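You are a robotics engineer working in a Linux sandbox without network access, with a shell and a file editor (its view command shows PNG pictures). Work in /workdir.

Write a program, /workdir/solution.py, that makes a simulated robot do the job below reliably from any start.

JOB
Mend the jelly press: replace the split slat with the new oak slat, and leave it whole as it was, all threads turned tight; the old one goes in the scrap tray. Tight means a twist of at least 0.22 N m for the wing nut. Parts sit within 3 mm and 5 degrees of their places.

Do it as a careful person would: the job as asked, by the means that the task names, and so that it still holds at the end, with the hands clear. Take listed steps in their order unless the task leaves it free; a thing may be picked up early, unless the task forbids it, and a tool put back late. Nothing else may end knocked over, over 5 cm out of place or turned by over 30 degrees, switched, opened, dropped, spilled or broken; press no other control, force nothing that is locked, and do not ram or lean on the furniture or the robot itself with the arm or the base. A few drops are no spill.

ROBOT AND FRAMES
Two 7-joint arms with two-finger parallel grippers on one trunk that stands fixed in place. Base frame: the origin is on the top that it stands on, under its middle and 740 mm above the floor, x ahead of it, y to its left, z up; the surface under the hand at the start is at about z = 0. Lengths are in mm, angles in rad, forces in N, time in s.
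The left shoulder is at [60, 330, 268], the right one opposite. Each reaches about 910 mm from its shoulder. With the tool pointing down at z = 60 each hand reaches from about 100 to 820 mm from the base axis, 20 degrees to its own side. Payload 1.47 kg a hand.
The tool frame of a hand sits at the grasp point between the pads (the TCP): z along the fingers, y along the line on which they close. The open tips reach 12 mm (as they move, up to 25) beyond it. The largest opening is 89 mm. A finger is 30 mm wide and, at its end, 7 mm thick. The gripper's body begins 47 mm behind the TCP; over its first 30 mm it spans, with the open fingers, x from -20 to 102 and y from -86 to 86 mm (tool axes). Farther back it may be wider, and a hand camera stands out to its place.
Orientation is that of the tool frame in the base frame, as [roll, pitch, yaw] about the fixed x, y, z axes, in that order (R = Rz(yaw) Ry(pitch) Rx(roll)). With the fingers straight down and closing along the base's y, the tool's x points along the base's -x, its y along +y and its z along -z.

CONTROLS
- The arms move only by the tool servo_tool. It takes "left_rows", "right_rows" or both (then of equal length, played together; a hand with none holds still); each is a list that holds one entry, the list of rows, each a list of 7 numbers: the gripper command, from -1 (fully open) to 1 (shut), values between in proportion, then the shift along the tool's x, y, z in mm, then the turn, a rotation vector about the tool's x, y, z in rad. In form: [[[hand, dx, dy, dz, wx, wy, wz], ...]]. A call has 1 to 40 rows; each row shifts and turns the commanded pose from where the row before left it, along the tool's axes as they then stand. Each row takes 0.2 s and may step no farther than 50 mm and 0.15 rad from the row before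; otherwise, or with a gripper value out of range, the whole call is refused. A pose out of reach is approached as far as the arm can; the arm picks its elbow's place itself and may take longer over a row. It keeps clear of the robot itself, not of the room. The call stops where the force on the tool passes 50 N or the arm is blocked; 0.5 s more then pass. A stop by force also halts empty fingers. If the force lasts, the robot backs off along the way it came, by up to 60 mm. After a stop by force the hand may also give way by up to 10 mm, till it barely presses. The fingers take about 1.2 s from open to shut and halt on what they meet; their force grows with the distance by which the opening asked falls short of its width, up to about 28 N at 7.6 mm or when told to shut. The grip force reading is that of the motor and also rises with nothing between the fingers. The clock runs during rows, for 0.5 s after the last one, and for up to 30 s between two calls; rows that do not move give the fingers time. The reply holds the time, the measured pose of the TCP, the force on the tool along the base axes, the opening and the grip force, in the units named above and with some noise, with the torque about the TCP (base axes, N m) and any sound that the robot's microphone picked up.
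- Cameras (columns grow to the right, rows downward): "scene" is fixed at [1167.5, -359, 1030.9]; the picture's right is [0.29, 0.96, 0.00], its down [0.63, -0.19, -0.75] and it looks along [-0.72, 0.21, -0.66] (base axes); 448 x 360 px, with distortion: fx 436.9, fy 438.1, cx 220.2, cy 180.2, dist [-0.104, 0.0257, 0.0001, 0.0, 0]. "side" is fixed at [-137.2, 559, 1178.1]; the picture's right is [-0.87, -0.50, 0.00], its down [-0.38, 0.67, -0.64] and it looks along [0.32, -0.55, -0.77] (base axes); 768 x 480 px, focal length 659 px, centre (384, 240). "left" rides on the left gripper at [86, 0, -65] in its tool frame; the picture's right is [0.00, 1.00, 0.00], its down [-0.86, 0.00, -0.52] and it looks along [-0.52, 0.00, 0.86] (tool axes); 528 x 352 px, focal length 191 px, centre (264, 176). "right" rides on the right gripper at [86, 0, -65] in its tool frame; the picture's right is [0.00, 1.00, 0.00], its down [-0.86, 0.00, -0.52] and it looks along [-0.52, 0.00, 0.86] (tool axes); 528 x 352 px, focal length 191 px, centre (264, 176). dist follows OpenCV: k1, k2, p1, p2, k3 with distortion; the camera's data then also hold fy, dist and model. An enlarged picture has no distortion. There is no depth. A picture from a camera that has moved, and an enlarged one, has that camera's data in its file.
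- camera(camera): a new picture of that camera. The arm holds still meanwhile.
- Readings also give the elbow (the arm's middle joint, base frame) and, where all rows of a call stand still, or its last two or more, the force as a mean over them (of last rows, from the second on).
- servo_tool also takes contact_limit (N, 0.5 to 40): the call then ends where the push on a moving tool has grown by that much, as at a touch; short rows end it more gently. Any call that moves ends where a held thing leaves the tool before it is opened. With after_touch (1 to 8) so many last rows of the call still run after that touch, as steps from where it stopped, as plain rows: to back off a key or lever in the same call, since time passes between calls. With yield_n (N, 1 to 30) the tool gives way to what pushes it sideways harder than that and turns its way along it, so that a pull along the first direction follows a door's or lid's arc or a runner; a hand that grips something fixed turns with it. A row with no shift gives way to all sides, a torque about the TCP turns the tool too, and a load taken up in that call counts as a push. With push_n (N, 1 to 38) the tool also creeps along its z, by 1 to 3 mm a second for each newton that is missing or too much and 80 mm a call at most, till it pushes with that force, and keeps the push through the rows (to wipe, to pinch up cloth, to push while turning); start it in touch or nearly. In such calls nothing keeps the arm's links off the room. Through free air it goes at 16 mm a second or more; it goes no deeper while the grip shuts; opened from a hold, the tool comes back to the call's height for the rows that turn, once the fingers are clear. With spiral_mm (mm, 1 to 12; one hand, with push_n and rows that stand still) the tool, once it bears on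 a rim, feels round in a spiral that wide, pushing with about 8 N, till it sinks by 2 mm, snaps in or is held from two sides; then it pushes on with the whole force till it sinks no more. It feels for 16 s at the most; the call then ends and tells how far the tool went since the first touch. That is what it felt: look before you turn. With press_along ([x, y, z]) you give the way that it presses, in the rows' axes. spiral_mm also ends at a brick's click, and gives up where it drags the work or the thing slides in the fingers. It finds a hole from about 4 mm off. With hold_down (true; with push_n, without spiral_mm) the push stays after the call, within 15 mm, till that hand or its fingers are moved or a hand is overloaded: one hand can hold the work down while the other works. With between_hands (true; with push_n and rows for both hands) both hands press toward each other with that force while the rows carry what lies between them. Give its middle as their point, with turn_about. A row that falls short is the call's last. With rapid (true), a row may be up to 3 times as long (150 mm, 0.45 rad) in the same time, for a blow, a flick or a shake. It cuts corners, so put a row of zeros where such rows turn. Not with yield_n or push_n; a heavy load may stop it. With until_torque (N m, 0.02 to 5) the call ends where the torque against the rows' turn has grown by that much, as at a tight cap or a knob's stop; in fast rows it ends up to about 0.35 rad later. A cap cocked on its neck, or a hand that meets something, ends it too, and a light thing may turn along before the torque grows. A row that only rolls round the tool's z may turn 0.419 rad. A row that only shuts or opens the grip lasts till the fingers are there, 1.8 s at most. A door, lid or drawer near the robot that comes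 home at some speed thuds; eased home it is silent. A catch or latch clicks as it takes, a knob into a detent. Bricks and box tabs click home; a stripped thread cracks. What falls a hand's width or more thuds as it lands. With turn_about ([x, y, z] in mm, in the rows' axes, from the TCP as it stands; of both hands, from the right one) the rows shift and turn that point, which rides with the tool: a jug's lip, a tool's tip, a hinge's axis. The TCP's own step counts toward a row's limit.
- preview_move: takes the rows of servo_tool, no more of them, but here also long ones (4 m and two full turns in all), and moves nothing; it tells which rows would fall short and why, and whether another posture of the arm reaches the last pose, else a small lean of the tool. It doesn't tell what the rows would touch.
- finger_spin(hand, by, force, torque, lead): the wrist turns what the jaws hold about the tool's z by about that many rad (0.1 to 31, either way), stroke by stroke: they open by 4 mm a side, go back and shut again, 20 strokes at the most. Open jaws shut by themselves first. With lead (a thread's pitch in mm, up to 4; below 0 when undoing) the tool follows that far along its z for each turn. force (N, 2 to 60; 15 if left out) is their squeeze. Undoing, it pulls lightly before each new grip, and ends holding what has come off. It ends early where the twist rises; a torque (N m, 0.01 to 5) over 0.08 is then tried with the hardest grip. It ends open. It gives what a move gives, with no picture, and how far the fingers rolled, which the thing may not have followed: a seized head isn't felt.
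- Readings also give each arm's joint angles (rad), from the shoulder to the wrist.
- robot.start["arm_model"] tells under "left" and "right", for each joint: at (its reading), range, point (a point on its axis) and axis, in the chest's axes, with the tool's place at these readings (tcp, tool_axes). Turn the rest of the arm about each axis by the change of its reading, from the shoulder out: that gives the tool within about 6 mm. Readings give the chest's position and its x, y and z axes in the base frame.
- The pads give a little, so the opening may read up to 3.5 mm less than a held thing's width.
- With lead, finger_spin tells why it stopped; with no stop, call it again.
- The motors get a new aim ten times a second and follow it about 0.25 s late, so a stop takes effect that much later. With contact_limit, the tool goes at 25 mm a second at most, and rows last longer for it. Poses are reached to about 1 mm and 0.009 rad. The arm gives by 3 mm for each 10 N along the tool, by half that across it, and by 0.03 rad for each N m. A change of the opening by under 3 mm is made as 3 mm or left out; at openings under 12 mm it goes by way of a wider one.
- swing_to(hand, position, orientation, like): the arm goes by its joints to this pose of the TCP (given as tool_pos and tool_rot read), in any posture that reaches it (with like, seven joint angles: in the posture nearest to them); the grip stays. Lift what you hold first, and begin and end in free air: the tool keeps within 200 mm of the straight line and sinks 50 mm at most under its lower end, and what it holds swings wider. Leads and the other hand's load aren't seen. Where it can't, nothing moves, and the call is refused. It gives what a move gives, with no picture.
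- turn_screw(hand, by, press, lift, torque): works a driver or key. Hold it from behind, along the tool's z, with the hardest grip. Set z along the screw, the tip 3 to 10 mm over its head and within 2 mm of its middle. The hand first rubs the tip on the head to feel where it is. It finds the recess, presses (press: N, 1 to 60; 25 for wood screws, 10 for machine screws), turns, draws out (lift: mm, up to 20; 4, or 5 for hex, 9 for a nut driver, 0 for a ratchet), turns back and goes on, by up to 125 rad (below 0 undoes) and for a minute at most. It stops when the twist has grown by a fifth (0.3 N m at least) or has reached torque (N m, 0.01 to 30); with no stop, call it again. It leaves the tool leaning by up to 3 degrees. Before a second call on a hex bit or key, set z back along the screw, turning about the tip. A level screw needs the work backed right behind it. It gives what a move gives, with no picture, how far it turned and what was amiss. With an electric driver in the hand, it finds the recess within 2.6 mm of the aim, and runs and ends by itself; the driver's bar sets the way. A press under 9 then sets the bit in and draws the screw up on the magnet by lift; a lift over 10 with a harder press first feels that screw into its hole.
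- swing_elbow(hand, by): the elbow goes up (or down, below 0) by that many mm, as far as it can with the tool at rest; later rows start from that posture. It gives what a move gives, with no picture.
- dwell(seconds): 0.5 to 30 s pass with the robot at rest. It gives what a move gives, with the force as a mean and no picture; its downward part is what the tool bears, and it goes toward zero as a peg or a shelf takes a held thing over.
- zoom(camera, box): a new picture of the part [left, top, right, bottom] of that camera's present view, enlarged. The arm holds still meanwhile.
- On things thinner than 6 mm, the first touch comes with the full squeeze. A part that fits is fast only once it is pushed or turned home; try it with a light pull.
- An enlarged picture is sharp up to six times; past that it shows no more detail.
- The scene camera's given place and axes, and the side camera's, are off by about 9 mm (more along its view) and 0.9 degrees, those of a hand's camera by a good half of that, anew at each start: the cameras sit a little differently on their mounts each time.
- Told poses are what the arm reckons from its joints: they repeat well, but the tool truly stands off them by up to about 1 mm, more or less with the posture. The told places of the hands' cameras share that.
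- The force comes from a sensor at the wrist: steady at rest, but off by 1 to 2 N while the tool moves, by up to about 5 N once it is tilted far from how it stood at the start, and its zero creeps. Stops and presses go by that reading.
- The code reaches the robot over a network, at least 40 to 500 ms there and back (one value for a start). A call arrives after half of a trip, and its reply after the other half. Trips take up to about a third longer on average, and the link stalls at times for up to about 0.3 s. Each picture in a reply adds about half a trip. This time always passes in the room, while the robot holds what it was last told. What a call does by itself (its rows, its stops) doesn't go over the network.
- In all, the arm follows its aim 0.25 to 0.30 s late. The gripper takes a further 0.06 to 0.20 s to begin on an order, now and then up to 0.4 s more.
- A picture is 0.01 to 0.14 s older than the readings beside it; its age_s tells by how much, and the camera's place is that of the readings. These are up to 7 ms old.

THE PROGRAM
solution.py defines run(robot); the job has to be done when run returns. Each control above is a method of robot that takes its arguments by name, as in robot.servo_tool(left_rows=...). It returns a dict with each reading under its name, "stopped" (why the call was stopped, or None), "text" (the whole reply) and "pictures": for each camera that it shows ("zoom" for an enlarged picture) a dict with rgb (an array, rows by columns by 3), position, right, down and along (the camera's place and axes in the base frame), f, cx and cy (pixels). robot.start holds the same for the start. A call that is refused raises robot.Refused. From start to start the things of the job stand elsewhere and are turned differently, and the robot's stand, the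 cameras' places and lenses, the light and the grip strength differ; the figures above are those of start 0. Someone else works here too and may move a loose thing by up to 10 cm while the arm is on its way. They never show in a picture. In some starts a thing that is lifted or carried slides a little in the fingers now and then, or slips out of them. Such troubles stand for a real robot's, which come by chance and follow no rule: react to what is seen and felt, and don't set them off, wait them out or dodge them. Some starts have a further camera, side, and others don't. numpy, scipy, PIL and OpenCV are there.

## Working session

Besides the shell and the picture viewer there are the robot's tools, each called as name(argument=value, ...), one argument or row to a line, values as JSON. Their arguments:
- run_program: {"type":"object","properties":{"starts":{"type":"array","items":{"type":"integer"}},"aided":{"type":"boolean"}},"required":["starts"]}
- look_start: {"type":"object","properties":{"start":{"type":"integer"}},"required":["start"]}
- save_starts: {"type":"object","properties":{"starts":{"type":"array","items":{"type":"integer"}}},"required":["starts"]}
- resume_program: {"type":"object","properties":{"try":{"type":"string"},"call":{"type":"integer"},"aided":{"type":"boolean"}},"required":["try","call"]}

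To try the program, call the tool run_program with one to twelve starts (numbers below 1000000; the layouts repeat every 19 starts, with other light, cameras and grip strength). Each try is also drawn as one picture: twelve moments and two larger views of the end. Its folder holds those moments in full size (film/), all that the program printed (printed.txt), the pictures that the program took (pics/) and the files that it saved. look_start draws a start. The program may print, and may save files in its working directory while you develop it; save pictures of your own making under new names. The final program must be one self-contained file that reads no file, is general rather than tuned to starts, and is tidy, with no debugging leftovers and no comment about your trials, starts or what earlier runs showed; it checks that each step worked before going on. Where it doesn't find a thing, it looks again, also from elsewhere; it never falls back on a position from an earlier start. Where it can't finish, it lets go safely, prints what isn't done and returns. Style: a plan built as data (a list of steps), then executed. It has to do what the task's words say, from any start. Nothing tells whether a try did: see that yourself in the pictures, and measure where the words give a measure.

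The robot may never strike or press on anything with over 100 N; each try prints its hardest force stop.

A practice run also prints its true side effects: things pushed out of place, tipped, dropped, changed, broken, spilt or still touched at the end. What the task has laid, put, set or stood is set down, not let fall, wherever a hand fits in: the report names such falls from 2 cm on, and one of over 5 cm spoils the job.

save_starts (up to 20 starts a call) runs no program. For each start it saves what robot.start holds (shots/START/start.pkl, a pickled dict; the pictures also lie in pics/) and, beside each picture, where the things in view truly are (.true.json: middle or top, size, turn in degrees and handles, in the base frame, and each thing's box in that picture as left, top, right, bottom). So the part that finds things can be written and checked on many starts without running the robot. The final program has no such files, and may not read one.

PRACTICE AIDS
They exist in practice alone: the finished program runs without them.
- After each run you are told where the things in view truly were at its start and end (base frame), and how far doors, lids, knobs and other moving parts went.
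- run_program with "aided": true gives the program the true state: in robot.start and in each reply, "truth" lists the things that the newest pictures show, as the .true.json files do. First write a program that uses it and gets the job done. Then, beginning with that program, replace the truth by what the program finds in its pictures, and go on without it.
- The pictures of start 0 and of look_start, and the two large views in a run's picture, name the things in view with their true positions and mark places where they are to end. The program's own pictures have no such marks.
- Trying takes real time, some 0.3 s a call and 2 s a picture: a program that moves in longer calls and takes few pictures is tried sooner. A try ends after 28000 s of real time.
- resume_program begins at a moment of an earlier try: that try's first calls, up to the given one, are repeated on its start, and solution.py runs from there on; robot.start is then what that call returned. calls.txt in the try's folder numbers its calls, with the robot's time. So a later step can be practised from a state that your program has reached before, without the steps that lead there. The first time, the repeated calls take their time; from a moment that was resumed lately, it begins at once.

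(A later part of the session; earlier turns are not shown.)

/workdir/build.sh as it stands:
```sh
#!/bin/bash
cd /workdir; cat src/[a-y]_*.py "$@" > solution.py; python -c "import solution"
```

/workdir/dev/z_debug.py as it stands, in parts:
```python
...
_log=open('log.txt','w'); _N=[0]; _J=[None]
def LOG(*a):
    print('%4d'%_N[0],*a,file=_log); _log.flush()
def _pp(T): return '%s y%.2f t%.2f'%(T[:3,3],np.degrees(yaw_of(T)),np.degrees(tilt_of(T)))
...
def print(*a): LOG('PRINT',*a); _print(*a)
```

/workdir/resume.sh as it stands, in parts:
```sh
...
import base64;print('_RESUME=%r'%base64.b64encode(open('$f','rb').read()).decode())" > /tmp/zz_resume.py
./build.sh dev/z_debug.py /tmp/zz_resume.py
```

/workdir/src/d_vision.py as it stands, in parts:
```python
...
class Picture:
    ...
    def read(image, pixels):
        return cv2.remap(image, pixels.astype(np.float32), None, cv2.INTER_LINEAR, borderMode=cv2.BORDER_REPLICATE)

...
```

```bash
cd /workdir && cat src/a_head.py src/b_shape.py src/c_parts.py
```

```text
"""Mend the jelly press: take it apart, swap the split slat for the new one, build it up again.

The right arm does the work. Parts are found by fitting their edges to pictures from the hand
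camera, whose mount is first calibrated on the press. Lengths are in mm, angles in rad.
"""
import contextlib
import copy
import functools
import itertools
from collections import namedtuple

import cv2
import numpy as np
from scipy.spatial import cKDTree
from scipy.spatial.transform import Rotation

deg = np.radians
UP = np.array([0.0, 0.0, 1.0])


class Trouble(Exception):
    """A step did not go as planned."""


class Dropped(Trouble):
    """The held thing has left the fingers."""


class Lost(Exception):
    """A thing is nowhere to be seen, so trying again is of no use."""


# ---------------------------------------------------------------- poses (4 x 4 matrices)

def shift(x=0.0, y=0.0, z=0.0):
    pose = np.eye(4)
    pose[:3, 3] = x, y, z
    return pose


def turn(x=0.0, y=0.0, z=0.0):
    pose = np.eye(4)
    pose[:3, :3] = Rotation.from_rotvec([x, y, z]).as_matrix()
    return pose


def standing(x, y, z, yaw=0.0):
    return shift(x, y, z) @ turn(z=yaw)


def raised(pose, height):
    return shift(z=height) @ pose


def inverse(pose):
    return np.linalg.inv(pose)


def moved(pose, points):
    return np.asarray(points, float) @ pose[:3, :3].T + pose[:3, 3]


def rotvec(pose):
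    return Rotation.from_matrix(pose[:3, :3]).as_rotvec()


def yaw_of(pose):
    return np.arctan2(pose[1, 0], pose[0, 0])


def tilt_of(pose):
    return np.arccos(np.clip(pose[2, 2], -1, 1))


def angle_between(first, second):
    return np.linalg.norm(rotvec(inverse(first) @ second))


def wrap(angle, period=2 * np.pi):
    return (angle + period / 2) % period - period / 2


def unit(vectors):
    return vectors / np.maximum(np.linalg.norm(vectors, axis=-1, keepdims=True), 1e-12)


def span(first, second):
    """Level distance between two poses."""
    return np.linalg.norm(first[:2, 3] - second[:2, 3])


# ---------------------------------------------------------------- shapes
# A solid is a closed stack of rings of points, shaped (rings, points, 3).

def lathe(*profile, sides=36, x=0.0):
    """The solid swept by a closed (radius, height) profile about an upright axis."""
    angle = (np.arange(sides) + 0.5) * 2 * np.pi / sides
    return np.array([np.c_[x + r * np.cos(angle), r * np.sin(angle), np.full(sides, z)]
                     for r, z in profile])


def rod(radius, low, high, sides=24, x=0.0):
    return lathe((0, low), (radius, low), (radius, high), (0, high), sides=sides, x=x)


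def loft(*layers):
    """The solid through (outline, height) layers, from the bottom up."""
    rings = [np.c_[outline, np.full(len(outline), z)] for outline, z in layers]
    caps = [np.tile(ring.mean(0), (len(ring), 1)) for ring in (rings[0], rings[-1])]
    return np.array([caps[0], *rings, caps[1]])


def oblong(half_x, half_y, x=0.0, y=0.0):
    return np.array([[1, -1], [1, 1], [-1, 1], [-1, -1]]) * [half_x, half_y] + [x, y]


def block(half_x, half_y, low, high, x=0.0, y=0.0):
    outline = oblong(half_x, half_y, x, y)
    return loft((outline, low), (outline, high))


def rounded(half_x, half_y, radius, z):
    """One ring: an oblong with round corners."""
    ring = [[cx + radius * np.cos(a), cy + radius * np.sin(a), z]
            for k, (cx, cy) in enumerate(oblong(half_x - radius, half_y - radius))
            for a in (k - 1 + np.linspace(0, 1, 5)) * np.pi / 2]
    return np.array(ring)


class Shape:
    """A thing's triangles, and points along those of its edges that can show in a picture.

    The plain solids hide what lies behind them, but their own edges are not looked for.
    """

    def __init__(self, solids, plain=(), spacing=3.0):
        triangles, edges = [], [np.empty((0, 12))]
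        for index, rings in enumerate([*solids, *plain]):
            beside, above = np.roll(rings, -1, 1), np.roll(rings, -1, 0)
            across = np.roll(beside, -1, 0)
            normal = unit(np.cross(across - rings, above - beside))
            triangles += [np.stack(corners, 2).reshape(-1, 3, 3)
                          for corners in ((rings, beside, across), (rings, across, above))]
            if index < len(solids):
                edges += [np.concatenate([rings, end, normal, np.roll(normal, 1, axis)], 2).reshape(-1, 12)
                          for end, axis in ((beside, 0), (above, 1))]
        triangles = np.concatenate(triangles)
        area = np.cross(triangles[:, 1] - triangles[:, 0], triangles[:, 2] - triangles[:, 0])
        self.triangles = triangles[np.linalg.norm(area, axis=1) > 1e-6]
        start, end, left, right = np.split(np.concatenate(edges), 4, axis=1)
        length = np.linalg.norm(end - start, axis=1)
        bend = np.sum(left * right, 1)
        real = (length > 0.3) & (bend < 0.9995) & (np.linalg.norm(left, axis=1) * np.linalg.norm(right, axis=1) > 0.5)
        count = np.where(real, np.maximum(1, np.round(length / spacing)), 0).astype(int)
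        edge = np.repeat(np.arange(len(count)), count)
        share = (np.arange(len(edge)) - (np.cumsum(count) - count)[edge] + 0.5) / count[edge]
        self.points = start[edge] + (end - start)[edge] * share[:, None]
        self.along = unit(end - start)[edge]
        self.left, self.right, self.sharp = left[edge], right[edge], bend[edge] < 0.87

    @classmethod
    def joined(cls, members):
        """One rigid shape made of (shape, pose) members."""
        whole = cls.__new__(cls)
        for name in ("triangles", "points"):
            setattr(whole, name, np.concatenate([moved(pose, getattr(s, name)) for s, pose in members]))
        for name in ("along", "left", "right"):
            setattr(whole, name, np.concatenate([getattr(s, name) @ pose[:3, :3].T for s, pose in members]))
        whole.sharp = np.concatenate([shape.sharp for shape, _ in members])
        return whole

    @property
    def middle(self):
        return (self.points.min(0) + self.points.max(0)) / 2

    def resting(self, tilt, spin):
        """The pose in which it is spun and then tilted by these degrees, and lies over the origin."""
        pose = turn(x=deg(tilt)) @ turn(z=deg(spin)) @ shift(*-self.middle)
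        return raised(pose, -moved(pose, self.triangles)[..., 2].min())

    def around(self, point, radius):
        """The same shape, with only those edge points that lie near the point."""
        part, near = copy.copy(self), np.linalg.norm(self.points - point, axis=1) < radius
        for name in ("points", "along", "left", "right", "sharp"):
            setattr(part, name, getattr(self, name)[near])
        return part

    def facing(self, eye):
        """Which edge points lie on an outline or a crease, seen from eye (in the shape's frame)."""
        sight = unit(eye - self.points)
        left, right = np.sum(self.left * sight, 1), np.sum(self.right * sight, 1)
        end_on = np.abs(np.sum(self.along * sight, 1)) > 0.97
        return ((left * right < 0) | (self.sharp & (left > 0) & (right > 0))) & ~end_on

    def skin(self, count=300):
        """Points spread evenly over the surface."""
        a, b, c = self.triangles.transpose(1, 0, 2)
        area = np.cumsum(np.linalg.norm(np.cross(b - a, c - a), axis=1))
        pick = np.searchsorted(area, (np.arange(count) + 0.5) * area[-1] / count)
        weights = np.random.default_rng(0).dirichlet(np.ones(3), count)
        return np.einsum("nk,nki->ni", weights, self.triangles[pick])


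def in_sight(points, eye, things):
    """Which of the points none of the (shape, pose) things hides from eye."""
    rays = points - eye
    rays = (rays * (1 - 0.8 / np.linalg.norm(rays, axis=1, keepdims=True))).T.astype(np.float32)
    clear = np.ones(len(points), bool)
    for shape, pose in things:
        corners = moved(pose, shape.triangles) - eye
        corners = corners[np.linalg.det(corners) < -1.0]
        for first in range(0, len(corners), 200):
            weights = np.linalg.inv(corners[first:first + 200]).transpose(2, 0, 1).astype(np.float32) @ rays[:, clear]
            clear[clear] = ~((weights.min(0) > -1e-5) & (weights.sum(0) > 1)).any(0)
    return clear


# ---------------------------------------------------------------- the parts
# Each part's origin is the middle of its underside; its x runs along its length.

BOARD_HALF = np.array([325.0, 125.0])
BOARD_TOP = 12.0
TRAY_FLOOR = 4.0
POST_X = 87.0
THREAD_PITCH = 1.25
THREAD_LENGTH = 8.0
DOWN = np.diag([-1.0, 1.0, -1.0, 1.0])


def decagon(*profile):
    """Like lathe, with ten flat sides at the profile's radii."""
    corners = [(radius / np.cos(np.pi / 10), z) for radius, z in profile]
    return moved(turn(z=np.pi / 10), lathe(*corners, sides=10))


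def base_shape():
    half = np.array([[105, -28.5], [105, 28.5], [58.5, 72], [-58.5, 72]])
    plate = np.vstack([half, -half])
    solids = [loft((plate, 0), (plate, 16)),
              lathe((66, 16), (69, 16), (69, 28), (66, 28)),
              decagon((50.5, 16), (55.4, 16), (55.4, 36), (50.5, 36)),
              decagon((0, 16), (41.6, 16), (41.6, 36), (0, 36))]
    for x in (-POST_X, POST_X):
        solids += [rod(6.9, 16, 167, 16, x), lathe((0, 167), (4, 167), (4, 192), (3.1, 193), (0, 193), x=x)]
    return Shape(solids, [rod(11, 16, 28, 8, x) for x in (-POST_X, POST_X)])


def yoke_shape():
    handle = moved(shift(z=109) @ turn(x=np.pi / 2), rod(3.9, -40, 40, 16))
    boss = lathe((0, 66), (14, 66), (12, 77), (0, 77), sides=24)
    holes = [rod(4.6, 65.9, 66.05, 16, x) for x in (-POST_X, POST_X)]
    return Shape([block(100, 14, 54, 66), boss, rod(9, 100, 116), handle, rod(33, 0, 10, 32), *holes], [rod(6, 10, 100, 8)])


def nut_shape():
    outline = np.array([[6.4, 2.5], [18.8, 8.6], [18.8, 19.5], [17.2, 22], [10.9, 22], [6, 11.4]])
    wing = moved(turn(x=np.pi / 2), loft((outline, -2.4), (outline, 2.4)))
    hub = lathe((4.3, 0), (9, 0), (8.05, 12.2), (4.3, 12.2), sides=24)
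    return Shape([hub, wing, moved(turn(z=np.pi), wing)], spacing=1.5)


def tray_shape():
    rings = [(0.2, 0.2, 0.1, 0), (57.5, 47.5, 9, 0), (59, 49, 9.5, 24.5), (57.5, 47.5, 8, 24.5),
             (56, 46, 8, TRAY_FLOOR), (0.2, 0.2, 0.1, TRAY_FLOOR)]
    return Shape([np.array([rounded(*ring) for ring in rings])], spacing=4)


def hand_shape(opening):
    """The gripper with its camera and wrist, in the tool's frame."""
    tip, pad = np.sqrt(55 ** 2 - (opening / 2 - 9) ** 2) - 30, opening / 2
    solids = [block(29, 56, -120, -45, x=8), block(18, 30, -117, -76, x=-35), rod(52, -260, -115, 12),
              block(14, 14, -92, -69, x=92)]
    for side in (-1, 1):
        solids += [block(15.5, 4, tip - 48, tip + 0.5, y=side * (pad + 3.6)),
                   block(9, 8, tip - 56, tip - 9, y=side * (pad + 8)),
                   loft((oblong(15, 26, y=side * 36), -46), (oblong(15, 12, y=side * (pad + 16)), tip - 33))]
    return Shape([], solids)


@functools.lru_cache
def hand_points(opening):
    """The gripper's corners, and points all over it."""
    shape = hand_shape(opening)
    return np.vstack([np.unique(shape.triangles.reshape(-1, 3), axis=0), shape.skin(1200)])


def is_red(rgb):
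    red, green, blue = rgb.T
    return (red > 1.5 * green) & (red - green > 3 * (green - blue))


def is_blue(rgb):
    return rgb.T[2] > 1.2 * rgb.T[0]


def is_brass(rgb):
    red, green, blue = rgb.T
    return (blue < 0.5 * green) & (red < 2.2 * green)


def is_oak(rgb):
    red, green, blue = rgb.T
    return (red > 1.3 * blue) & (green > 1.08 * blue) & (red < 2.2 * green)


def is_grey(rgb):
    return rgb.T[0] < 1.6 * rgb.T[2] + 5


# looks: in how many turns about its z it looks the same (0 for all).
# rests: the ways it may come to lie, as tilts about its x after a turn about its z, in degrees.
# grips: the usual one comes first.
Kind = namedtuple("Kind", "shape colour looks rests grips fitting", defaults=[[(0, 0)], (), None])
# The tool's pose in the part's frame, the opening to come in with, the width to expect,
# and the degrees by which the tool may lean about its closing line.
Grip = namedtuple("Grip", "pose opening width leans")
# How far it may be off in the fingers; the height over its seat to aim from; the depth and slack of the seat.
Fitting = namedtuple("Fitting", "play hover depth slack")


def from_above(height, yaw=0.0):
    return standing(0, 0, height, deg(yaw)) @ DOWN


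SLAT_SHAPE = Shape([loft((oblong(11, 4), 0), (oblong(11, 4), 76), (oblong(9.2, 2.2), 80))], spacing=2)
HOOP_SHAPE = Shape([lathe((54, 0), (57, 0), (57, 17), (40, 17), (40, 12), (51, 12))], spacing=4)
COLLAR_SHAPE = Shape([lathe((36, 0), (39, 0), (39, 7), (45, 7), (45, 10), (52, 35), (49, 35), (42, 10), (36, 10))],
                     spacing=4)
RING_RESTS = [(0, 0), (12, 0), (25, 0), (40, 0)]

BOARD = Kind(Shape([block(*BOARD_HALF, 0, BOARD_TOP)], spacing=8), is_oak, 2)
BASE = Kind(base_shape(), is_red, 2)
TRAY = Kind(tray_shape(), is_blue, 2)
HOLDER = Kind(Shape([block(22, 15.8, 0, 16)], spacing=2), is_oak, 2)
SLAT = Kind(SLAT_SHAPE, is_oak, 2, [(0, 0), (90, 0), (90, 90), (72, 0), (108, 0)],
            [Grip(from_above(87), 20, 8, (0, 20, 45)), Grip(from_above(80, 90), 36, 22, (0, 20, 45))],
            Fitting((0.5, 0.5, 5, 0.003, 0.003, 0.01), 90, 20, 0.45))
SPLIT_SLAT = SLAT._replace(colour=is_grey)
NUT = Kind(nut_shape(), is_brass, 2, [(0, 0), (90, 20), (90, -20), (107, 0)],
           [Grip(from_above(28), 32, 16.7, (0, 10, 20)),
            *(Grip(from_above(29, yaw), 50, 37.3, (0, 20, 35)) for yaw in (90, 70, 110))],
           Fitting((0.05, 0.05, 5, 0.01, 0.01, 0.3), 30, 6, 1.0))
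YOKE = Kind(yoke_shape(), is_red, 2, [(0, 0), (20, 90), (39, 90), (86, 0)],
            [Grip(from_above(126, 90), 46, 18, (0, 20, 45))],
            Fitting((3, 3, 5, 0.03, 0.03, 0.3), 42, 26, 1.2))
HOOP = Kind(HOOP_SHAPE, is_red, 0, RING_RESTS,
            [Grip(shift(y=-47.2) @ from_above(30), 38, 19, (0,))],
            Fitting((3, 3, 5, 0.05, 0.05, 1e-6), 32, 12, 1.5))
COLLAR = Kind(COLLAR_SHAPE, is_grey, 0, RING_RESTS,
              [Grip(shift(0, -48.5, 38.5) @ turn(x=deg(11)) @ DOWN, 26, 5.3, (0,))],
              Fitting((3, 3, 5, 0.05, 0.05, 1e-6), 28, 7, 1.2))

# Where the parts sit, in the base's frame.
SLAT_SEATS = [turn(z=k * np.pi / 5) @ shift(0, -46, 16) for k in range(10)]
HOOP_SEAT, COLLAR_SEAT, YOKE_SEAT = shift(z=84), shift(z=94), shift(z=113)
NUT_SEATS = [shift(x, 0, 179) for x in (-POST_X, POST_X)]
```

```bash
cd /workdir && cat src/d_vision.py
```

```text
# ---------------------------------------------------------------- vision

class Picture:
    """A picture, its camera's pose as told, and the things known to stand in its way."""

    def __init__(self, data, mount, blockers=()):
        self.rgb = np.asarray(data["rgb"], np.float32)
        self.told = shift(*data["position"])
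        self.told[:3, :3] = Rotation.from_matrix(np.c_[data["right"], data["down"], data["along"]]).as_matrix()
        self.camera = self.told @ mount
        self.focal, self.centre = data["f"], np.array([data["cx"], data["cy"]]) - 0.5
        self.size = np.array(self.rgb.shape[1::-1])
        self.blockers = list(blockers)
        smooth = cv2.GaussianBlur(self.rgb, (0, 0), 0.8)
        self.slopes = [cv2.Sobel(smooth, -1, 1 - axis, axis, scale=1 / 8) for axis in (0, 1)]
        self.faint = max(1.2, 2.0 * float(np.median(np.linalg.norm(self.slopes[0], axis=2))))
        self._edge_maps = {}

    @property
    def eye(self):
        return self.camera[:3, 3]

    def project(self, points):
        local = (points - self.eye) @ self.camera[:3, :3]
        return self.centre + self.focal * local[..., :2] / np.maximum(local[..., 2:], 1.0)

    def shows(self, pixels, margin=3):
        return ((pixels >= margin) & (pixels <= self.size - 1 - margin)).all(-1)

    def scale_at(self, point):
        """Pixels for each mm across the line of sight."""
        return self.focal / max((point - self.eye) @ self.camera[:3, 2], 20.0)

    @staticmethod
    def read(image, pixels):
        return cv2.remap(image, pixels.astype(np.float32), None, cv2.INTER_LINEAR, borderMode=cv2.BORDER_REPLICATE)

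    def outline(self, shape, pose, others=(), most=2000):
        """Indices of the shape's edge points that this picture should show, thinned out to most."""
        points = moved(pose, shape.points)
        index = np.flatnonzero(shape.facing(moved(inverse(pose), self.eye)) & self.shows(self.project(points)))
        index = index[np.linspace(0, len(index) - 1, min(len(index), most)).astype(int)]
        return index[in_sight(points[index], self.eye, [*self.blockers, *others, (shape, pose)])]

    def colours(self, shape, pose, others=()):
        """The colours of the shape's visible surface."""
        points = moved(pose, shape.skin())
        points = points[self.shows(self.project(points))]
        points = points[in_sight(points, self.eye, [*self.blockers, *others, (shape, pose)])]
        columns, rows = np.round(self.project(points)).astype(int).T
        return self.rgb[rows, columns]

    def trace(self, shape, pose, index):
        """Those edge points in space and in the picture, and the edges' normals in the picture."""
        points = moved(pose, shape.points[index])
        pixels = self.project(points)
        along = unit(self.project(moved(pose, shape.points[index] + 0.1 * shape.along[index])) - pixels)
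        return points, pixels, along[:, ::-1] * [-1, 1]

    def edges_near(self, pixels, normals, reach):
        """Offset along each normal to the likeliest edge within reach, and its weight (0 for none)."""
        steps = np.arange(-np.ceil(reach) - 1, np.ceil(reach) + 1.1, 0.5)
        places = pixels[:, None] + normals[:, None] * steps[:, None]
        dx, dy = (self.read(slope, places) for slope in self.slopes)
        nx, ny = normals[:, 0, None, None], normals[:, 1, None, None]
        across = np.linalg.norm(dx * nx + dy * ny, axis=2)
        lengthwise = np.linalg.norm(dy * nx - dx * ny, axis=2)
        before, here, after = across[:, :-2], across[:, 1:-1], across[:, 2:]
        peak = (here >= before) & (here > after) & (here > self.faint) & (here > 2 * lengthwise[:, 1:-1])
        offset = steps[1:-1] + 0.25 * (after - before) / np.maximum(2 * here - before - after, 1e-6)
        weight = np.where(peak & (np.abs(offset) <= reach), here / (here + 3 * self.faint), 0)
        best = np.argmax(weight * np.exp(-2 * (np.clip(offset / reach, -1, 1)) ** 2), 1)
        rows = np.arange(len(pixels))
        return np.where(weight[rows, best] > 0, offset[rows, best], 0), weight[rows, best]

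    def edge_map(self, slack):
        """For eight directions, how much more edge runs that way within slack pixels than other ways."""
        slack = int(round(slack))
        if slack not in self._edge_maps:
            dx, dy = self.slopes
            xx, yy, xy = (np.sum(a * b, 2) for a, b in ((dx, dx), (dy, dy), (dx, dy)))
            power, direction = xx + yy, np.arctan2(2 * xy, xx - yy)
            strength = power / (power + (2.5 * self.faint) ** 2)
            disc = cv2.getStructuringElement(cv2.MORPH_ELLIPSE, (2 * slack + 1,) * 2)
            maps = np.array([cv2.GaussianBlur(
                cv2.dilate(strength * np.maximum(np.cos(direction - k * np.pi / 4), 0) ** 2, disc),
                (0, 0), 0.4 + 0.4 * slack) for k in range(8)], np.float32)
            self._edge_maps[slack] = maps - 0.8 * maps.mean(0)
        return self._edge_maps[slack]


Fit = namedtuple("Fit", "pose share count")
# A play tells how far a thing may be off: along x, y, z and about them.
ON_LEVEL = (20, 20, 1e-3, 1e-5, 1e-5, 0.3)
NEARLY_LEVEL = (20, 20, 0.7, 0.003, 0.003, 0.3)
IN_SEAT = (1, 1, 1, 0.02, 0.02, 0.3)
FREE = (20, 20, 20, 0.3, 0.3, 0.3)
MOUNT_PLAY = (5, 5, 5, 0.01, 0.01, 0.01)


def edge_equations(picture, shape, pose, index, reach):
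    """Edge offsets in mm, their weights, and their slopes by the thing's pose and by the camera's."""
    points, pixels, normals = picture.trace(shape, pose, index)
    scale = picture.scale_at(points.mean(0))
    reach = max(reach * scale, 1.5)
    offset, weight = picture.edges_near(pixels, normals, reach)
    local = moved(inverse(picture.camera), points)
    slope = np.c_[normals, -np.sum(normals * local[:, :2], 1) / local[:, 2]] * picture.focal / local[:, 2:] / scale
    in_space = slope @ picture.camera[:3, :3].T
    by_pose = np.c_[in_space, np.cross(points - pose[:3, 3], in_space)]
    by_camera = -np.c_[slope, np.cross(local, slope)]
    noise = max(0.2, 0.5 / scale) * np.sqrt(max(1, len(index) / 100))
    return offset / scale, weight / (1 + (3 * offset / reach) ** 2) / noise ** 2, by_pose, by_camera


def adjust(pictures, things, plays, reaches, others=(), calibrate=False):
    """Move the (shape, pose) things, each within its play, till their edges lie on the pictures' edges.

    With calibrate the camera's mount is adjusted as well. Returns the poses and the mount.
    """
    poses = [pose for _, pose in things]
    mount = inverse(pictures[0].told) @ pictures[0].camera
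    stiffness = 1 / np.concatenate([*plays, MOUNT_PLAY if calibrate else [1e-9] * 6]) ** 2
    total = np.zeros(len(stiffness))
    for stage, reach in enumerate(reaches):
        if stage % 2 == 0:
            placed = [(shape, pose) for (shape, _), pose in zip(things, poses)]
            seen = [(picture, k, picture.outline(*placed[k], [*placed[:k], *placed[k + 1:], *others]))
                    for picture in pictures for k in range(len(things))]
        for _ in range(3):
            normal, gradient = np.diag(stiffness), -stiffness * total
            for picture, k, index in seen:
                if len(index):
                    offset, weight, *slopes = edge_equations(picture, things[k][0], poses[k], index, reach)
                    slopes, columns = np.hstack(slopes), np.r_[6 * k:6 * k + 6, -6:0]
                    normal[np.ix_(columns, columns)] += (slopes.T * weight) @ slopes
                    gradient[columns] += slopes.T @ (weight * offset)
            step = np.linalg.solve(normal, gradient)
            total += step
            for k, change in enumerate(step[:-6].reshape(-1, 6)):
                origin = poses[k][:3, 3]
                poses[k] = shift(*(origin + change[:3])) @ turn(*change[3:]) @ shift(*-origin) @ poses[k]
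            if calibrate:
                mount = mount @ shift(*step[-6:-3]) @ turn(*step[-3:])
                for picture in pictures:
                    picture.camera = picture.told @ mount
    return poses, mount


def judge(pictures, shape, pose, others=()):
    """The share of the shape's visible edge points that lie on an edge in the pictures."""
    hits = count = 0
    for picture in pictures:
        index = picture.outline(shape, pose, others)
        if len(index):
            points, pixels, normals = picture.trace(shape, pose, index)
            reach = max(0.4 * picture.scale_at(points.mean(0)), 1.0)
            hits += np.count_nonzero(picture.edges_near(pixels, normals, reach)[1])
            count += len(index)
    return Fit(pose, hits / (count + 10), count)


def refine(pictures, shape, pose, play, others=(), reaches=(2.5, 1.5, 0.8, 0.5)):
    return judge(pictures, shape, adjust(pictures, [(shape, pose)], [play], reaches, others)[0][0], others)


def scan(pictures, shape, poses, offsets, step):
    """(score, pose) for each of the poses at the best of the offsets, judged by edges within half a step."""
    found = []
    for pose in poses:
        score, count = np.zeros(len(offsets)), 0
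        for picture in pictures:
            index = picture.outline(shape, pose, most=250)
            if len(index):
                points, _, normals = picture.trace(shape, pose, index)
                way = np.round(np.arctan2(normals[:, 1], normals[:, 0]) * 8 / np.pi).astype(int) % 8
                pixels = np.round(picture.project(points + offsets[:, None])).astype(int)
                inside = picture.shows(pixels, 0)
                pixels[~inside] = 0
                edges = picture.edge_map(0.4 * step * picture.scale_at(pose[:3, 3]))
                score += np.sum(edges[way, pixels[..., 1], pixels[..., 0]] * inside, 1)
                count += len(index)
        found.append((score.max() / (count + 20), shift(*offsets[np.argmax(score)]) @ pose))
    return found


def best_fit(pictures, shape, found, play, step, others=(), colour=None, tries=6):
    """Refine the likeliest of the (score, pose) finds and return the best fit that has the right colour."""
    fits = [Fit(np.eye(4), 0.0, 0)]
    for _, pose in sorted(found, key=lambda find: -find[0])[:tries]:
        fit = refine(pictures, shape, pose, play, others, (step, 0.6 * step, 1.5, 1.0, 0.6, 0.5))
        colours = np.concatenate([picture.colours(shape, fit.pose, others) for picture in pictures])
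        if colour is None or np.count_nonzero(colour(colours)) > 0.3 * len(colours):
            fits.append(fit)
    return max(fits, key=lambda fit: fit.share)


def grid(half, step):
    """Level offsets that cover an oblong with these half sides."""
    lines = [np.arange(-np.ceil(side / step - 0.5), np.ceil(side / step - 0.5) + 1) * step
             for side in np.broadcast_to(half, 2)]
    return np.array([(x, y, 0.0) for x in lines[0] for y in lines[1]])


def turns(points, step, sweep):
    """Turns about the vertical over the sweep, so close that none of the points moves much over a step."""
    radius = np.linalg.norm(points[:, :2], axis=1).max()
    count = 2 * int(sweep * radius / (2.6 * step)) + 1
    return [turn(z=sweep * (k - count // 2) / count) for k in range(count)]
```

```bash
cd /workdir && cat src/e_arm.py src/f_scene.py
```

```text
# ---------------------------------------------------------------- the arm

SHOULDERS = {"left": np.array([60.0, 330.0]), "right": np.array([60.0, -330.0])}
FULL_OPENING = 89.0
WRIST_LIMIT = 2.9


def pointing(position, yaw):
    """A tool pose with the fingers down; at yaw 0 the camera is on the robot's side."""
    return standing(*position, yaw) @ DOWN


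def split_yaw(tool):
    """A tool's orientation as a yaw and the lean that is left."""
    upright = tool @ DOWN
    yaw = np.arctan2(upright[1, 0] - upright[0, 1], upright[0, 0] + upright[1, 1])
    return yaw, rotvec(turn(z=-yaw) @ upright)


class Hand:
    """One arm: its commanded pose (aim), its readings and its moves."""

    def __init__(self, robot, side):
        self.robot, self.side, self.shoulder = robot, side, SHOULDERS[side]
        self.reply = robot.start
        self.aim = self.pose
        self.opening = FULL_OPENING
        self.least_width = None

    def reading(self, name):
        return np.array(self.reply[f"{self.side}_{name}"], float)

    @property
    def pose(self):
        pose = shift(*self.reading("tool_pos"))
        pose[:3, :3] = Rotation.from_euler("xyz", self.reading("tool_rot")).as_matrix()
        return pose

    @property
    def width(self):
        return float(self.reading("grip_width"))

    @property
    def wrist(self):
        return self.reading("joint angles")[6]

    def bearing(self, tool):
        x, y = tool[:2, 3] - self.shoulder
        return np.arctan2(y, x)

    def distance(self, tool):
        return np.linalg.norm(tool[:2, 3] - self.shoulder)

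    def wrist_angle(self, tool):
        """About where the last joint stands when the tool, pointing down, has this pose."""
        return wrap(self.bearing(tool) - split_yaw(tool)[0] - np.pi)

    def reaches(self, tool, nearest=150, farthest=690):
        return nearest < self.distance(tool) < farthest and abs(self.wrist_angle(tool)) < WRIST_LIMIT

    def vantage(self, point, height, wrist):
        """A tool pose over the point, or as near to that as the arm gets with ease, with the last joint at wrist."""
        offset = np.array([np.clip(point[0], 220 + 0.3 * max(point[1], 0), 430), point[1]]) - self.shoulder
        distance = np.clip(np.linalg.norm(offset), 230, np.sqrt(665 ** 2 - (height - 40) ** 2))
        over = shift(*(self.shoulder + unit(offset) * distance), height)
        return pointing(over[:3, 3], self.bearing(over) - wrist - np.pi)

    def can_follow(self, corners):
        """Whether the arm could go from where it is through these poses."""
        rows = self.rows(self.aim, self.path(corners, 150, 0.45))
        return len(rows) <= 40 and "short" not in self.robot.preview_move(**{f"{self.side}_rows": [rows]})["text"]

    def line(self, start, goal, step=42.0, swing=0.14):
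        """Poses along the straight way, but round the shoulder, turning the way that the wrist allows."""
        (yaw, lean), (last_yaw, last_lean) = split_yaw(start), split_yaw(goal)
        wrist, spin = self.wrist_angle(start), wrap(last_yaw - yaw)
        if start is self.aim:
            wrist = self.wrist + wrap(wrist - self.wrist)
        wrist += self.bearing(goal) - self.bearing(start) - spin
        if abs(wrist) > np.pi and abs(spin) > 0.02:
            spin += 2 * np.pi * np.sign(wrist)
        way, bend = goal[:3, 3] - start[:3, 3], last_lean - lean
        if np.linalg.norm(way) + 1000 * np.linalg.norm(np.r_[lean, last_lean]) < 1e-6:
            swing = 0.4

        def between(t):
            pose = standing(*(start[:3, 3] + way * t), yaw + spin * t) @ turn(*(lean + bend * t)) @ DOWN
            shortfall = min(self.distance(start), self.distance(goal), 260) - self.distance(pose)
            return shift(*max(shortfall, 0) * unit(pose[:2, 3] - self.shoulder)) @ pose

        speed = 20 * np.linalg.norm(np.diff([between(t)[:3, 3] for t in np.linspace(0, 1, 21)], axis=0), axis=1).max()
        count = int(np.ceil(max(speed / step - 1e-6, (abs(spin) + np.linalg.norm(bend)) / swing, 1)))
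        return [between(t) for t in np.arange(1, count + 1) / count]

    def path(self, corners, step=42.0, swing=0.14):
        return [pose for a, b in zip([self.aim, *corners], corners) for pose in self.line(a, b, step, swing)]

    def rows(self, start, poses):
        steps = [inverse(a) @ b for a, b in zip([start, *poses], poses)]
        return [[1 - 2 * self.opening / FULL_OPENING, *step[:3, 3].tolist(), *rotvec(step).tolist()] for step in steps]

    def play(self, poses, **options):
        """Send the tool through the poses. Tells whether it was stopped on the way."""
        for first in range(0, len(poses), 40):
            part = poses[first:first + 40]
            self.reply = self.robot.servo_tool(**{f"{self.side}_rows": [self.rows(self.aim, part)]}, **options)
            miss = inverse(part[-1]) @ self.pose
            stopped = bool(self.reply["stopped"]) or np.linalg.norm(np.r_[miss[:3, 3] / 8, rotvec(miss) / 0.06]) > 1
            self.aim = self.pose if stopped else part[-1]
            if self.least_width and self.width < self.least_width:
                self.least_width = None
                raise Dropped("it slipped out of the fingers")
            if stopped:
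                return True
        return False

    def follow(self, poses):
        """A move through free air."""
        if self.play(poses):
            raise Trouble("the arm was held up on its way")

    def move(self, goal, step=42.0):
        self.follow(self.line(self.aim, goal, step))

    def settle(self, goal, within=0.8):
        """Move to goal, and correct where the tool stays farther off than that."""
        self.move(goal)
        for _ in range(3):
            if np.linalg.norm((goal - self.pose)[:3, 3]) < within:
                break
            self.trim(0.6)
            self.move(goal)

    def trim(self, share):
        """Take a share of the tool's present error into account in the moves that follow."""
        error = inverse(self.aim) @ self.pose
        self.aim = self.aim @ shift(*(share * error[:3, 3])) @ turn(*(share * rotvec(error)))

    def feel(self, goal, limit, step=4.0):
        """Move toward goal till the push grows by limit. Tells whether it touched something."""
        return self.play(self.line(self.aim, goal, step), contact_limit=limit)

    def rolled(self, angle, rise=0.0, swing=0.4):
        """Poses that turn the tool about its own axis, anticlockwise from above, rising as they turn."""
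        count = int(abs(angle) / swing) + 1
        return [self.aim @ shift(z=-rise * t) @ turn(z=-angle * t) for t in np.arange(1, count + 1) / count]

    def roll(self, angle, rise=0.0, swing=0.4, **options):
        return self.play(self.rolled(angle, rise, swing), **options)

    def grip(self, opening):
        self.least_width = None
        if opening != self.opening:
            self.opening = opening
            self.play([self.aim])

    @property
    def twist(self):
        """The torque about the vertical."""
        return self.reading("ft_torque")[2]


# ---------------------------------------------------------------- what is where

class Thing:
    """A thing of the job. It stands free or rides on a carrier: the press base or the hand."""

    def __init__(self, name, kind):
        self.name, self.kind = name, kind
        self.carrier = self.local = None
        self.grip, self.askew = kind.grips[0] if kind.grips else None, False

    @property
    def pose(self):
        return self.local if self.carrier is None else self.carrier.pose @ self.local

    @property
    def points(self):
        return moved(self.pose, self.kind.shape.points)

    @property
    def middle(self):
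        return moved(self.pose, self.kind.shape.middle)

    def put(self, pose, carrier=None):
        self.carrier = carrier
        self.local = pose if carrier is None else inverse(carrier.pose) @ pose

    def update(self, pose):
        """Take over a measured pose, turned as nearly as before as the thing's looks allow."""
        if self.local is not None:
            pose = min((pose @ way for way in self.likenesses()), key=lambda p: angle_between(self.pose, p))
        self.put(pose, self.carrier)

    def likenesses(self):
        """The turns about its own z that leave it looking the same."""
        count = self.kind.looks or 24
        return [turn(z=wrap(2 * np.pi * k / count)) for k in range(count)]


class Scene:
    def __init__(self):
        self.board, self.base = Thing("board", BOARD), Thing("press", BASE)
        self.tray, self.holder = Thing("scrap tray", TRAY), Thing("slat holder", HOLDER)
        self.yoke, self.collar, self.hoop = Thing("yoke", YOKE), Thing("collar", COLLAR), Thing("hoop", HOOP)
        self.nuts = [Thing("first wing nut", NUT), Thing("second wing nut", NUT)]
        self.slats = [Thing("slat", SLAT) for _ in SLAT_SEATS]
        self.new_slat, self.split_slat = Thing("new slat", SLAT), Thing("split slat", SPLIT_SLAT)
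        self.seats = dict(zip([self.yoke, self.collar, self.hoop, *self.nuts, *self.slats],
                              [YOKE_SEAT, COLLAR_SEAT, HOOP_SEAT, *NUT_SEATS, *SLAT_SEATS]))
        for thing, seat in self.seats.items():
            thing.carrier, thing.local = self.base, seat
        self.things = [self.base, self.tray, self.holder, self.new_slat, self.split_slat, *self.seats]

    @property
    def loose(self):
        """The things that stand by themselves, apart from the press."""
        return [thing for thing in self.things[1:] if thing.carrier is None and thing.local is not None]

    def body(self, thing):
        """The thing's shape together with all that rides on it."""
        riders = [(rider.kind.shape, rider.local) for rider in self.things if rider.carrier is thing]
        return Shape.joined([(thing.kind.shape, np.eye(4)), *riders])

    def apart_from(self, *things):
        """(shape, pose) of all other things whose place is known."""
        return [(other.kind.shape, other.pose) for other in self.things
                if other not in things and other.carrier not in things and other.local is not None
                and (other.carrier is not self.base or self.base.local is not None)]

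    def beyond_board(self, points):
        """How far the points lie outside the board's edge; below 0 on the board."""
        return (np.abs(moved(inverse(self.board.pose), points)[..., :2]) - BOARD_HALF).max(-1)

    def ground(self, points):
        return np.where(self.beyond_board(points) < 0, BOARD_TOP, 0.0)

    def grounded(self, pose):
        """The upright pose on the ground under this one."""
        return standing(*pose[:2, 3], self.ground(pose[:3, 3]), yaw_of(pose))

    def seat_of(self, thing):
        return self.base.pose @ self.seats[thing]

    def in_tray(self, thing):
        return bool(np.all(np.abs(moved(inverse(self.tray.pose), thing.middle)) < (54, 44, 26)))


class Relief:
    """The height of whatever stands on the table, widened by a margin."""

    CELL, CORNER, CELLS = 2.0, np.array([-150.0, -850.0]), (500, 800)

    def __init__(self, scene, solids, margin):
        heights = np.zeros(self.CELLS, np.float32)
        robot = [(Shape([], [rod(85, 0, 330, 12)]), shift(*place)) for place in (*SHOULDERS.values(), (0, 0))]
        triangles = np.concatenate([moved(pose, shape.triangles)
                                    for shape, pose in [(BOARD.shape, scene.board.pose), *robot, *solids]])
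        triangles = triangles[np.cross(triangles[:, 1] - triangles[:, 0], triangles[:, 2] - triangles[:, 0])[:, 2] > 0]
        tops = triangles[..., 2].max(1)
        corners = np.round((triangles[..., :2] - self.CORNER) / self.CELL)[..., ::-1].astype(np.int32)
        for k in np.argsort(tops):
            cv2.fillConvexPoly(heights, corners[k], float(tops[k]))
        # The instruction stand and the furniture rise behind the board.
        behind = self.CORNER[0] + self.CELL * np.arange(self.CELLS[0]) - scene.board.points[:, 0].max() - 15
        heights = np.maximum(heights, np.clip(1.8 * behind, 0, 260).astype(np.float32)[:, None])
        width = 2 * int(margin / self.CELL) + 1
        self.heights = cv2.dilate(heights, cv2.getStructuringElement(cv2.MORPH_ELLIPSE, (width, width)))

    def under(self, points):
        cells = np.clip(np.round((points[..., :2] - self.CORNER) / self.CELL), 0, np.array(self.CELLS) - 1).astype(int)
        return self.heights[cells[..., 0], cells[..., 1]]

    def admits(self, points, ground):
        """Whether all the points are over bare ground or well above what stands there."""
        return np.all(self.under(points) <= np.maximum(points[:, 2] - 10, ground + 1))

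    def headroom(self, points):
        """The least height of the points above what stands under them."""
        return (points[..., 2] - self.under(points)).min(-1)


class Eyes:
    """The hand's camera."""

    def __init__(self, robot, hand):
        self.robot, self.hand = robot, hand
        self.mount = np.eye(4)
        self.view = Picture(robot.start["pictures"][hand.side], self.mount)
        self.bracket = inverse(hand.pose) @ self.view.told

    def picture(self, points=None, margin=10.0):
        """The whole view, or the part of it that shows the points, enlarged."""
        if points is None:
            data = self.robot.camera(camera=self.hand.side)["pictures"][self.hand.side]
        else:
            view = self.view
            view.camera = self.hand.pose @ self.bracket @ self.mount
            pixels = np.clip(view.project(points), 0, view.size)
            low, high = pixels.min(0), pixels.max(0)
            share = (high - low + 2 * margin * view.scale_at(points.mean(0))) / view.size
            half = view.size / 2 * np.clip(share.max(), 1 / 6, 0.99)
            centre = np.clip((low + high) / 2, half, view.size - half)
            box = [int(round(side)) for side in (*(centre - half), *(centre + half))]
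            data = self.robot.zoom(camera=self.hand.side, box=box)["pictures"]["zoom"]
        return Picture(data, self.mount, [(hand_shape(self.hand.width), self.hand.pose)])
```

```bash
cd /workdir && python - <<'E'
s=open('dev/z_debug.py').read()
s=s.replace("""    print('%4d'%_N[0],*a,file=_log); _log.flush()""","""    _log.write('%4d '%_N[0]+' '.join(map(str,a))+'\\n'); _log.flush()""")
open('dev/z_debug.py','w').write(s)
E
./build.sh dev/z_debug.py; cat dev/steps.sh; cat resume.sh; ls runs | tail -3; mkdir -p src_024 && cp src/*.py src_024/
```

```text
#!/bin/bash
# steps.sh RUN FROM [TO]
to=${3:-$(( $2 + 1 ))}
sed -n "/STEP $2 /,/STEP $to /p" /workdir/runs/$1/log.txt | sed -e 's/stopped in row \([0-9]*\) (right hand): /STOP\1 /; s/the force on the tool changed.*/touch/; s/{.contact_limit.: \([0-9.]*\)}/cl\1/; s/  */ /g; s/, /,/g' | cut -c1-${W:-150}
#!/bin/bash
# usage: resume.sh RUN STEP
cd /workdir; f=$(ls runs/$1/state_$(printf %02d $2)_call*.pkl); echo $f
python -c "
import base64;print('_RESUME=%r'%base64.b64encode(open('$f','rb').read()).decode())" > /tmp/zz_resume.py
./build.sh dev/z_debug.py /tmp/zz_resume.py
023_start36
023_start37
023_start7
```

run_program(
  starts=[36,37,25],
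  aided=true,
)

```text
start 36: the program ran to its end; ended at 473 s after 317 calls; force stops 0; side effects: none; picture: runs/024_start36/film.png
truly, at the start (base frame, mm): jelly press base middle [299.0, 126.0, 109.0], turned -114.0 degrees; oak slat middle [203.0, -156.0, 52.0], turned -93.0 degrees; oak slat middle [254.0, 116.0, 68.0], turned -78.0 degrees; oak slat middle [269.0, 92.0, 68.0], turned -42.0 degrees; oak slat middle [323.0, 86.0, 68.0], turned 30.0 degrees; oak slat middle [341.0, 108.0, 68.0], turned 66.0 degrees; oak slat middle [344.0, 136.0, 68.0], turned 102.0 degrees; oak slat middle [330.0, 160.0, 68.0], turned 138.0 degrees; oak slat middle [304.0, 172.0, 68.0], turned 174.0 degrees; oak slat middle [276.0, 166.0, 68.0], turned -150.0 degrees; cage hoop middle [299.0, 126.0, 104.0], turned -114.0 degrees; filling collar middle [299.0, 126.0, 123.0], turned -114.0 degrees; press yoke middle [299.0, 126.0, 183.0], turned -114.0 degrees; wing nut middle [334.0, 206.0, 202.0], turned -114.0 degrees; wing nut middle [264.0, 46.0, 202.0], turned -114.0 degrees; split slat middle [257.0, 145.0, 68.0], turned -114.0 degrees
truly, at the end (base frame, mm): jelly press base middle [299.0, 126.0, 109.0], turned -114.0 degrees; oak slat middle [204.0, -156.0, 52.0], turned -93.0 degrees; oak slat middle [255.0, 116.0, 68.0], turned -78.0 degrees; oak slat middle [269.0, 91.0, 68.0], turned -42.0 degrees; oak slat middle [295.0, 80.0, 68.0], turned -6.0 degrees; oak slat middle [323.0, 86.0, 68.0], turned 30.0 degrees; oak slat middle [342.0, 107.0, 68.0], turned 66.0 degrees; oak slat middle [344.0, 135.0, 68.0], turned 102.0 degrees; oak slat middle [330.0, 160.0, 68.0], turned 138.0 degrees; oak slat middle [304.0, 171.0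, 68.0], turned 174.0 degrees; oak slat middle [276.0, 165.0, 68.0], turned -150.0 degrees; cage hoop middle [299.0, 126.0, 104.0], turned -114.0 degrees; filling collar middle [299.0, 126.0, 123.0], turned -114.0 degrees; press yoke middle [317.0, -35.0, 70.0], turned -114.0 degrees; wing nut middle [364.0, -96.0, 23.0], turned 59.0 degrees; wing nut middle [289.0, -117.0, 23.0], turned 56.0 degrees
collar: the arm was held up on its way
collar: the arm was held up on its way
collar: the arm was held up on its way
collar: the arm was held up on its way
collar: the arm was held up on its way
collar: the arm was held up on its way
Stopped: the collar could not be brought. Not done: take off the collar; take off the hoop; find the split slat; lay the split slat in the scrap tray; put in the new slat; put the hoop back; put the collar back; put the yoke back; screw the second wing nut on tight; screw the first wing nut on tight; look the press over

start 37: the program crashed; ended at 568 s after 295 calls; force stops 0; side effects: none; picture: runs/024_start37/film.png
truly, at the start (base frame, mm): jelly press base middle [350.0, 89.0, 109.0], turned -111.0 degrees; oak slat middle [296.0, -70.0, 52.0], turned -87.0 degrees; oak slat middle [306.0, 77.0, 68.0], turned -75.0 degrees; oak slat middle [347.0, 43.0, 68.0], turned -3.0 degrees; oak slat middle [375.0, 50.0, 68.0], turned 33.0 degrees; oak slat middle [393.0, 72.0, 68.0], turned 69.0 degrees; oak slat middle [395.0, 101.0, 68.0], turned 105.0 degrees; oak slat middle [353.0, 135.0, 68.0], turned 177.0 degrees; oak slat middle [325.0, 128.0, 68.0], turned -147.0 degrees; cage hoop middle [350.0, 89.0, 104.0], turned -111.0 degrees; filling collar middle [350.0, 89.0, 123.0], turned -111.0 degrees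; press yoke middle [350.0, 89.0, 183.0], turned -111.0 degrees; wing nut middle [382.0, 170.0, 202.0], turned -111.0 degrees; wing nut middle [318.0, 8.0, 202.0], turned -111.0 degrees; split slat middle [307.0, 106.0, 68.0], turned -111.0 degrees; scrap tray inside top [411.0, -127.0, 16.0], turned -87.0 degrees
truly, at the end (base frame, mm): jelly press base middle [349.0, 88.0, 109.0], turned -111.0 degrees; oak slat middle [296.0, -70.0, 52.0], turned -87.0 degrees; oak slat middle [305.0, 77.0, 68.0], turned -75.0 degrees; oak slat middle [320.0, 53.0, 68.0], turned -39.0 degrees; oak slat middle [347.0, 42.0, 68.0], turned -3.0 degrees; oak slat middle [374.0, 50.0, 68.0], turned 33.0 degrees; oak slat middle [392.0, 72.0, 68.0], turned 69.0 degrees; oak slat middle [394.0, 100.0, 68.0], turned 105.0 degrees; oak slat middle [379.0, 124.0, 68.0], turned 141.0 degrees; oak slat middle [352.0, 134.0, 68.0], turned 177.0 degrees; oak slat middle [324.0, 127.0, 68.0], turned -147.0 degrees; cage hoop middle [155.0, -140.0, 9.0], turned 159.0 degrees; filling collar middle [160.0, 27.0, 18.0], turned -171.0 degrees; press yoke middle [270.0, 212.0, 70.0], turned -111.0 degrees; wing nut middle [448.0, -21.0, 23.0], turned 52.0 degrees; wing nut middle [260.0, -137.0, 23.0], turned -107.0 degrees
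Traceback (most recent call last):
  File "solution.py", line 1663, in run
    try: _run(r)
         ~~~~^^^
  File "solution.py", line 1580, in run
    action(*arguments)
    ~~~~~~^^^^^^^^^^^^
  File "solution.py", line 1650, in step
    action(*a)
    ~~~~~~^^^^
  File "solution.py", line 1675, in bring
    return _bring(self,thing,deliver)
  File "solution.py", line 1522, in bring
    deliver(thing)
    ~~~~~~~^^^^^^^
  File "solution.py", line 1371, in scrap
    fit = self.search_fallen(slat, [self.look_at(scene.tray.points, wrist, 200) for wrist in (-1.2, 0.4)],
  File "solution.py", line 1015, in search_fallen
    return best_fit(pictures, kind.shape, found, FREE, step, scene.apart_from(thing), kind.colour, 14)
  File "solution.py", line 1625, in best_fit
    LOG('FIT',tag,f.count,_pp(f.pose),'d',d,'%.1fs'%(_time.time()-t))
                                                     ~~~~~~~~~~~~^~
TypeError: unsupported operand type(s) for -: 'float' and 'dict'

start 25: the program crashed; ended at 478 s after 286 calls; force stops 0; side effects: none; picture: runs/024_start25/film.png
truly, at the start (base frame, mm): jelly press base middle [237.0, -73.0, 109.0], turned -87.0 degrees; oak slat middle [205.0, -235.0, 52.0], turned -90.0 degrees; oak slat middle [201.0, -101.0, 68.0], turned -51.0 degrees; oak slat middle [225.0, -117.0, 68.0], turned -15.0 degrees; oak slat middle [253.0, -116.0, 68.0], turned 21.0 degrees; oak slat middle [275.0, -98.0, 68.0], turned 57.0 degrees; oak slat middle [283.0, -70.0, 68.0], turned 93.0 degrees; oak slat middle [273.0, -44.0, 68.0], turned 129.0 degrees; oak slat middle [249.0, -28.0, 68.0], turned 165.0 degrees; oak slat middle [221.0, -30.0, 68.0], turned -159.0 degrees; oak slat middle [198.0, -47.0, 68.0], turned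 -123.0 degrees; cage hoop middle [237.0, -73.0, 104.0], turned -87.0 degrees; filling collar middle [237.0, -73.0, 123.0], turned -87.0 degrees; press yoke middle [237.0, -73.0, 183.0], turned -87.0 degrees; wing nut middle [233.0, 14.0, 202.0], turned -87.0 degrees; wing nut middle [241.0, -159.0, 202.0], turned -87.0 degrees
truly, at the end (base frame, mm): jelly press base middle [237.0, -74.0, 109.0], turned -87.0 degrees; oak slat middle [205.0, -235.0, 52.0], turned -90.0 degrees; oak slat middle [201.0, -102.0, 68.0], turned -51.0 degrees; oak slat middle [225.0, -118.0, 68.0], turned -15.0 degrees; oak slat middle [253.0, -117.0, 68.0], turned 21.0 degrees; oak slat middle [275.0, -99.0, 68.0], turned 57.0 degrees; oak slat middle [283.0, -71.0, 68.0], turned 93.0 degrees; oak slat middle [273.0, -45.0, 68.0], turned 129.0 degrees; oak slat middle [249.0, -29.0, 68.0], turned 165.0 degrees; oak slat middle [221.0, -31.0, 68.0], turned -159.0 degrees; oak slat middle [198.0, -48.0, 68.0], turned -123.0 degrees; cage hoop middle [324.0, -454.0, 9.0], turned -88.0 degrees; filling collar middle [217.0, 110.0, 30.0], turned -88.0 degrees; press yoke middle [315.0, 61.0, 70.0], turned -87.0 degrees; wing nut middle [362.0, -2.0, 23.0], turned 98.0 degrees; wing nut middle [337.0, -193.0, 23.0], turned -87.0 degrees
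Traceback (most recent call last):
  File "solution.py", line 1663, in run
    try: _run(r)
         ~~~~^^^
  File "solution.py", line 1580, in run
    action(*arguments)
    ~~~~~~^^^^^^^^^^^^
  File "solution.py", line 1650, in step
    action(*a)
    ~~~~~~^^^^
  File "solution.py", line 1675, in bring
    return _bring(self,thing,deliver)
  File "solution.py", line 1522, in bring
    deliver(thing)
    ~~~~~~~^^^^^^^
  File "solution.py", line 1371, in scrap
    fit = self.search_fallen(slat, [self.look_at(scene.tray.points, wrist, 200) for wrist in (-1.2, 0.4)],
  File "solution.py", line 1015, in search_fallen
    return best_fit(pictures, kind.shape, found, FREE, step, scene.apart_from(thing), kind.colour, 14)
  File "solution.py", line 1625, in best_fit
    LOG('FIT',tag,f.count,_pp(f.pose),'d',d,'%.1fs'%(_time.time()-t))
                                                     ~~~~~~~~~~~~^~
TypeError: unsupported operand type(s) for -: 'float' and 'dict'
```

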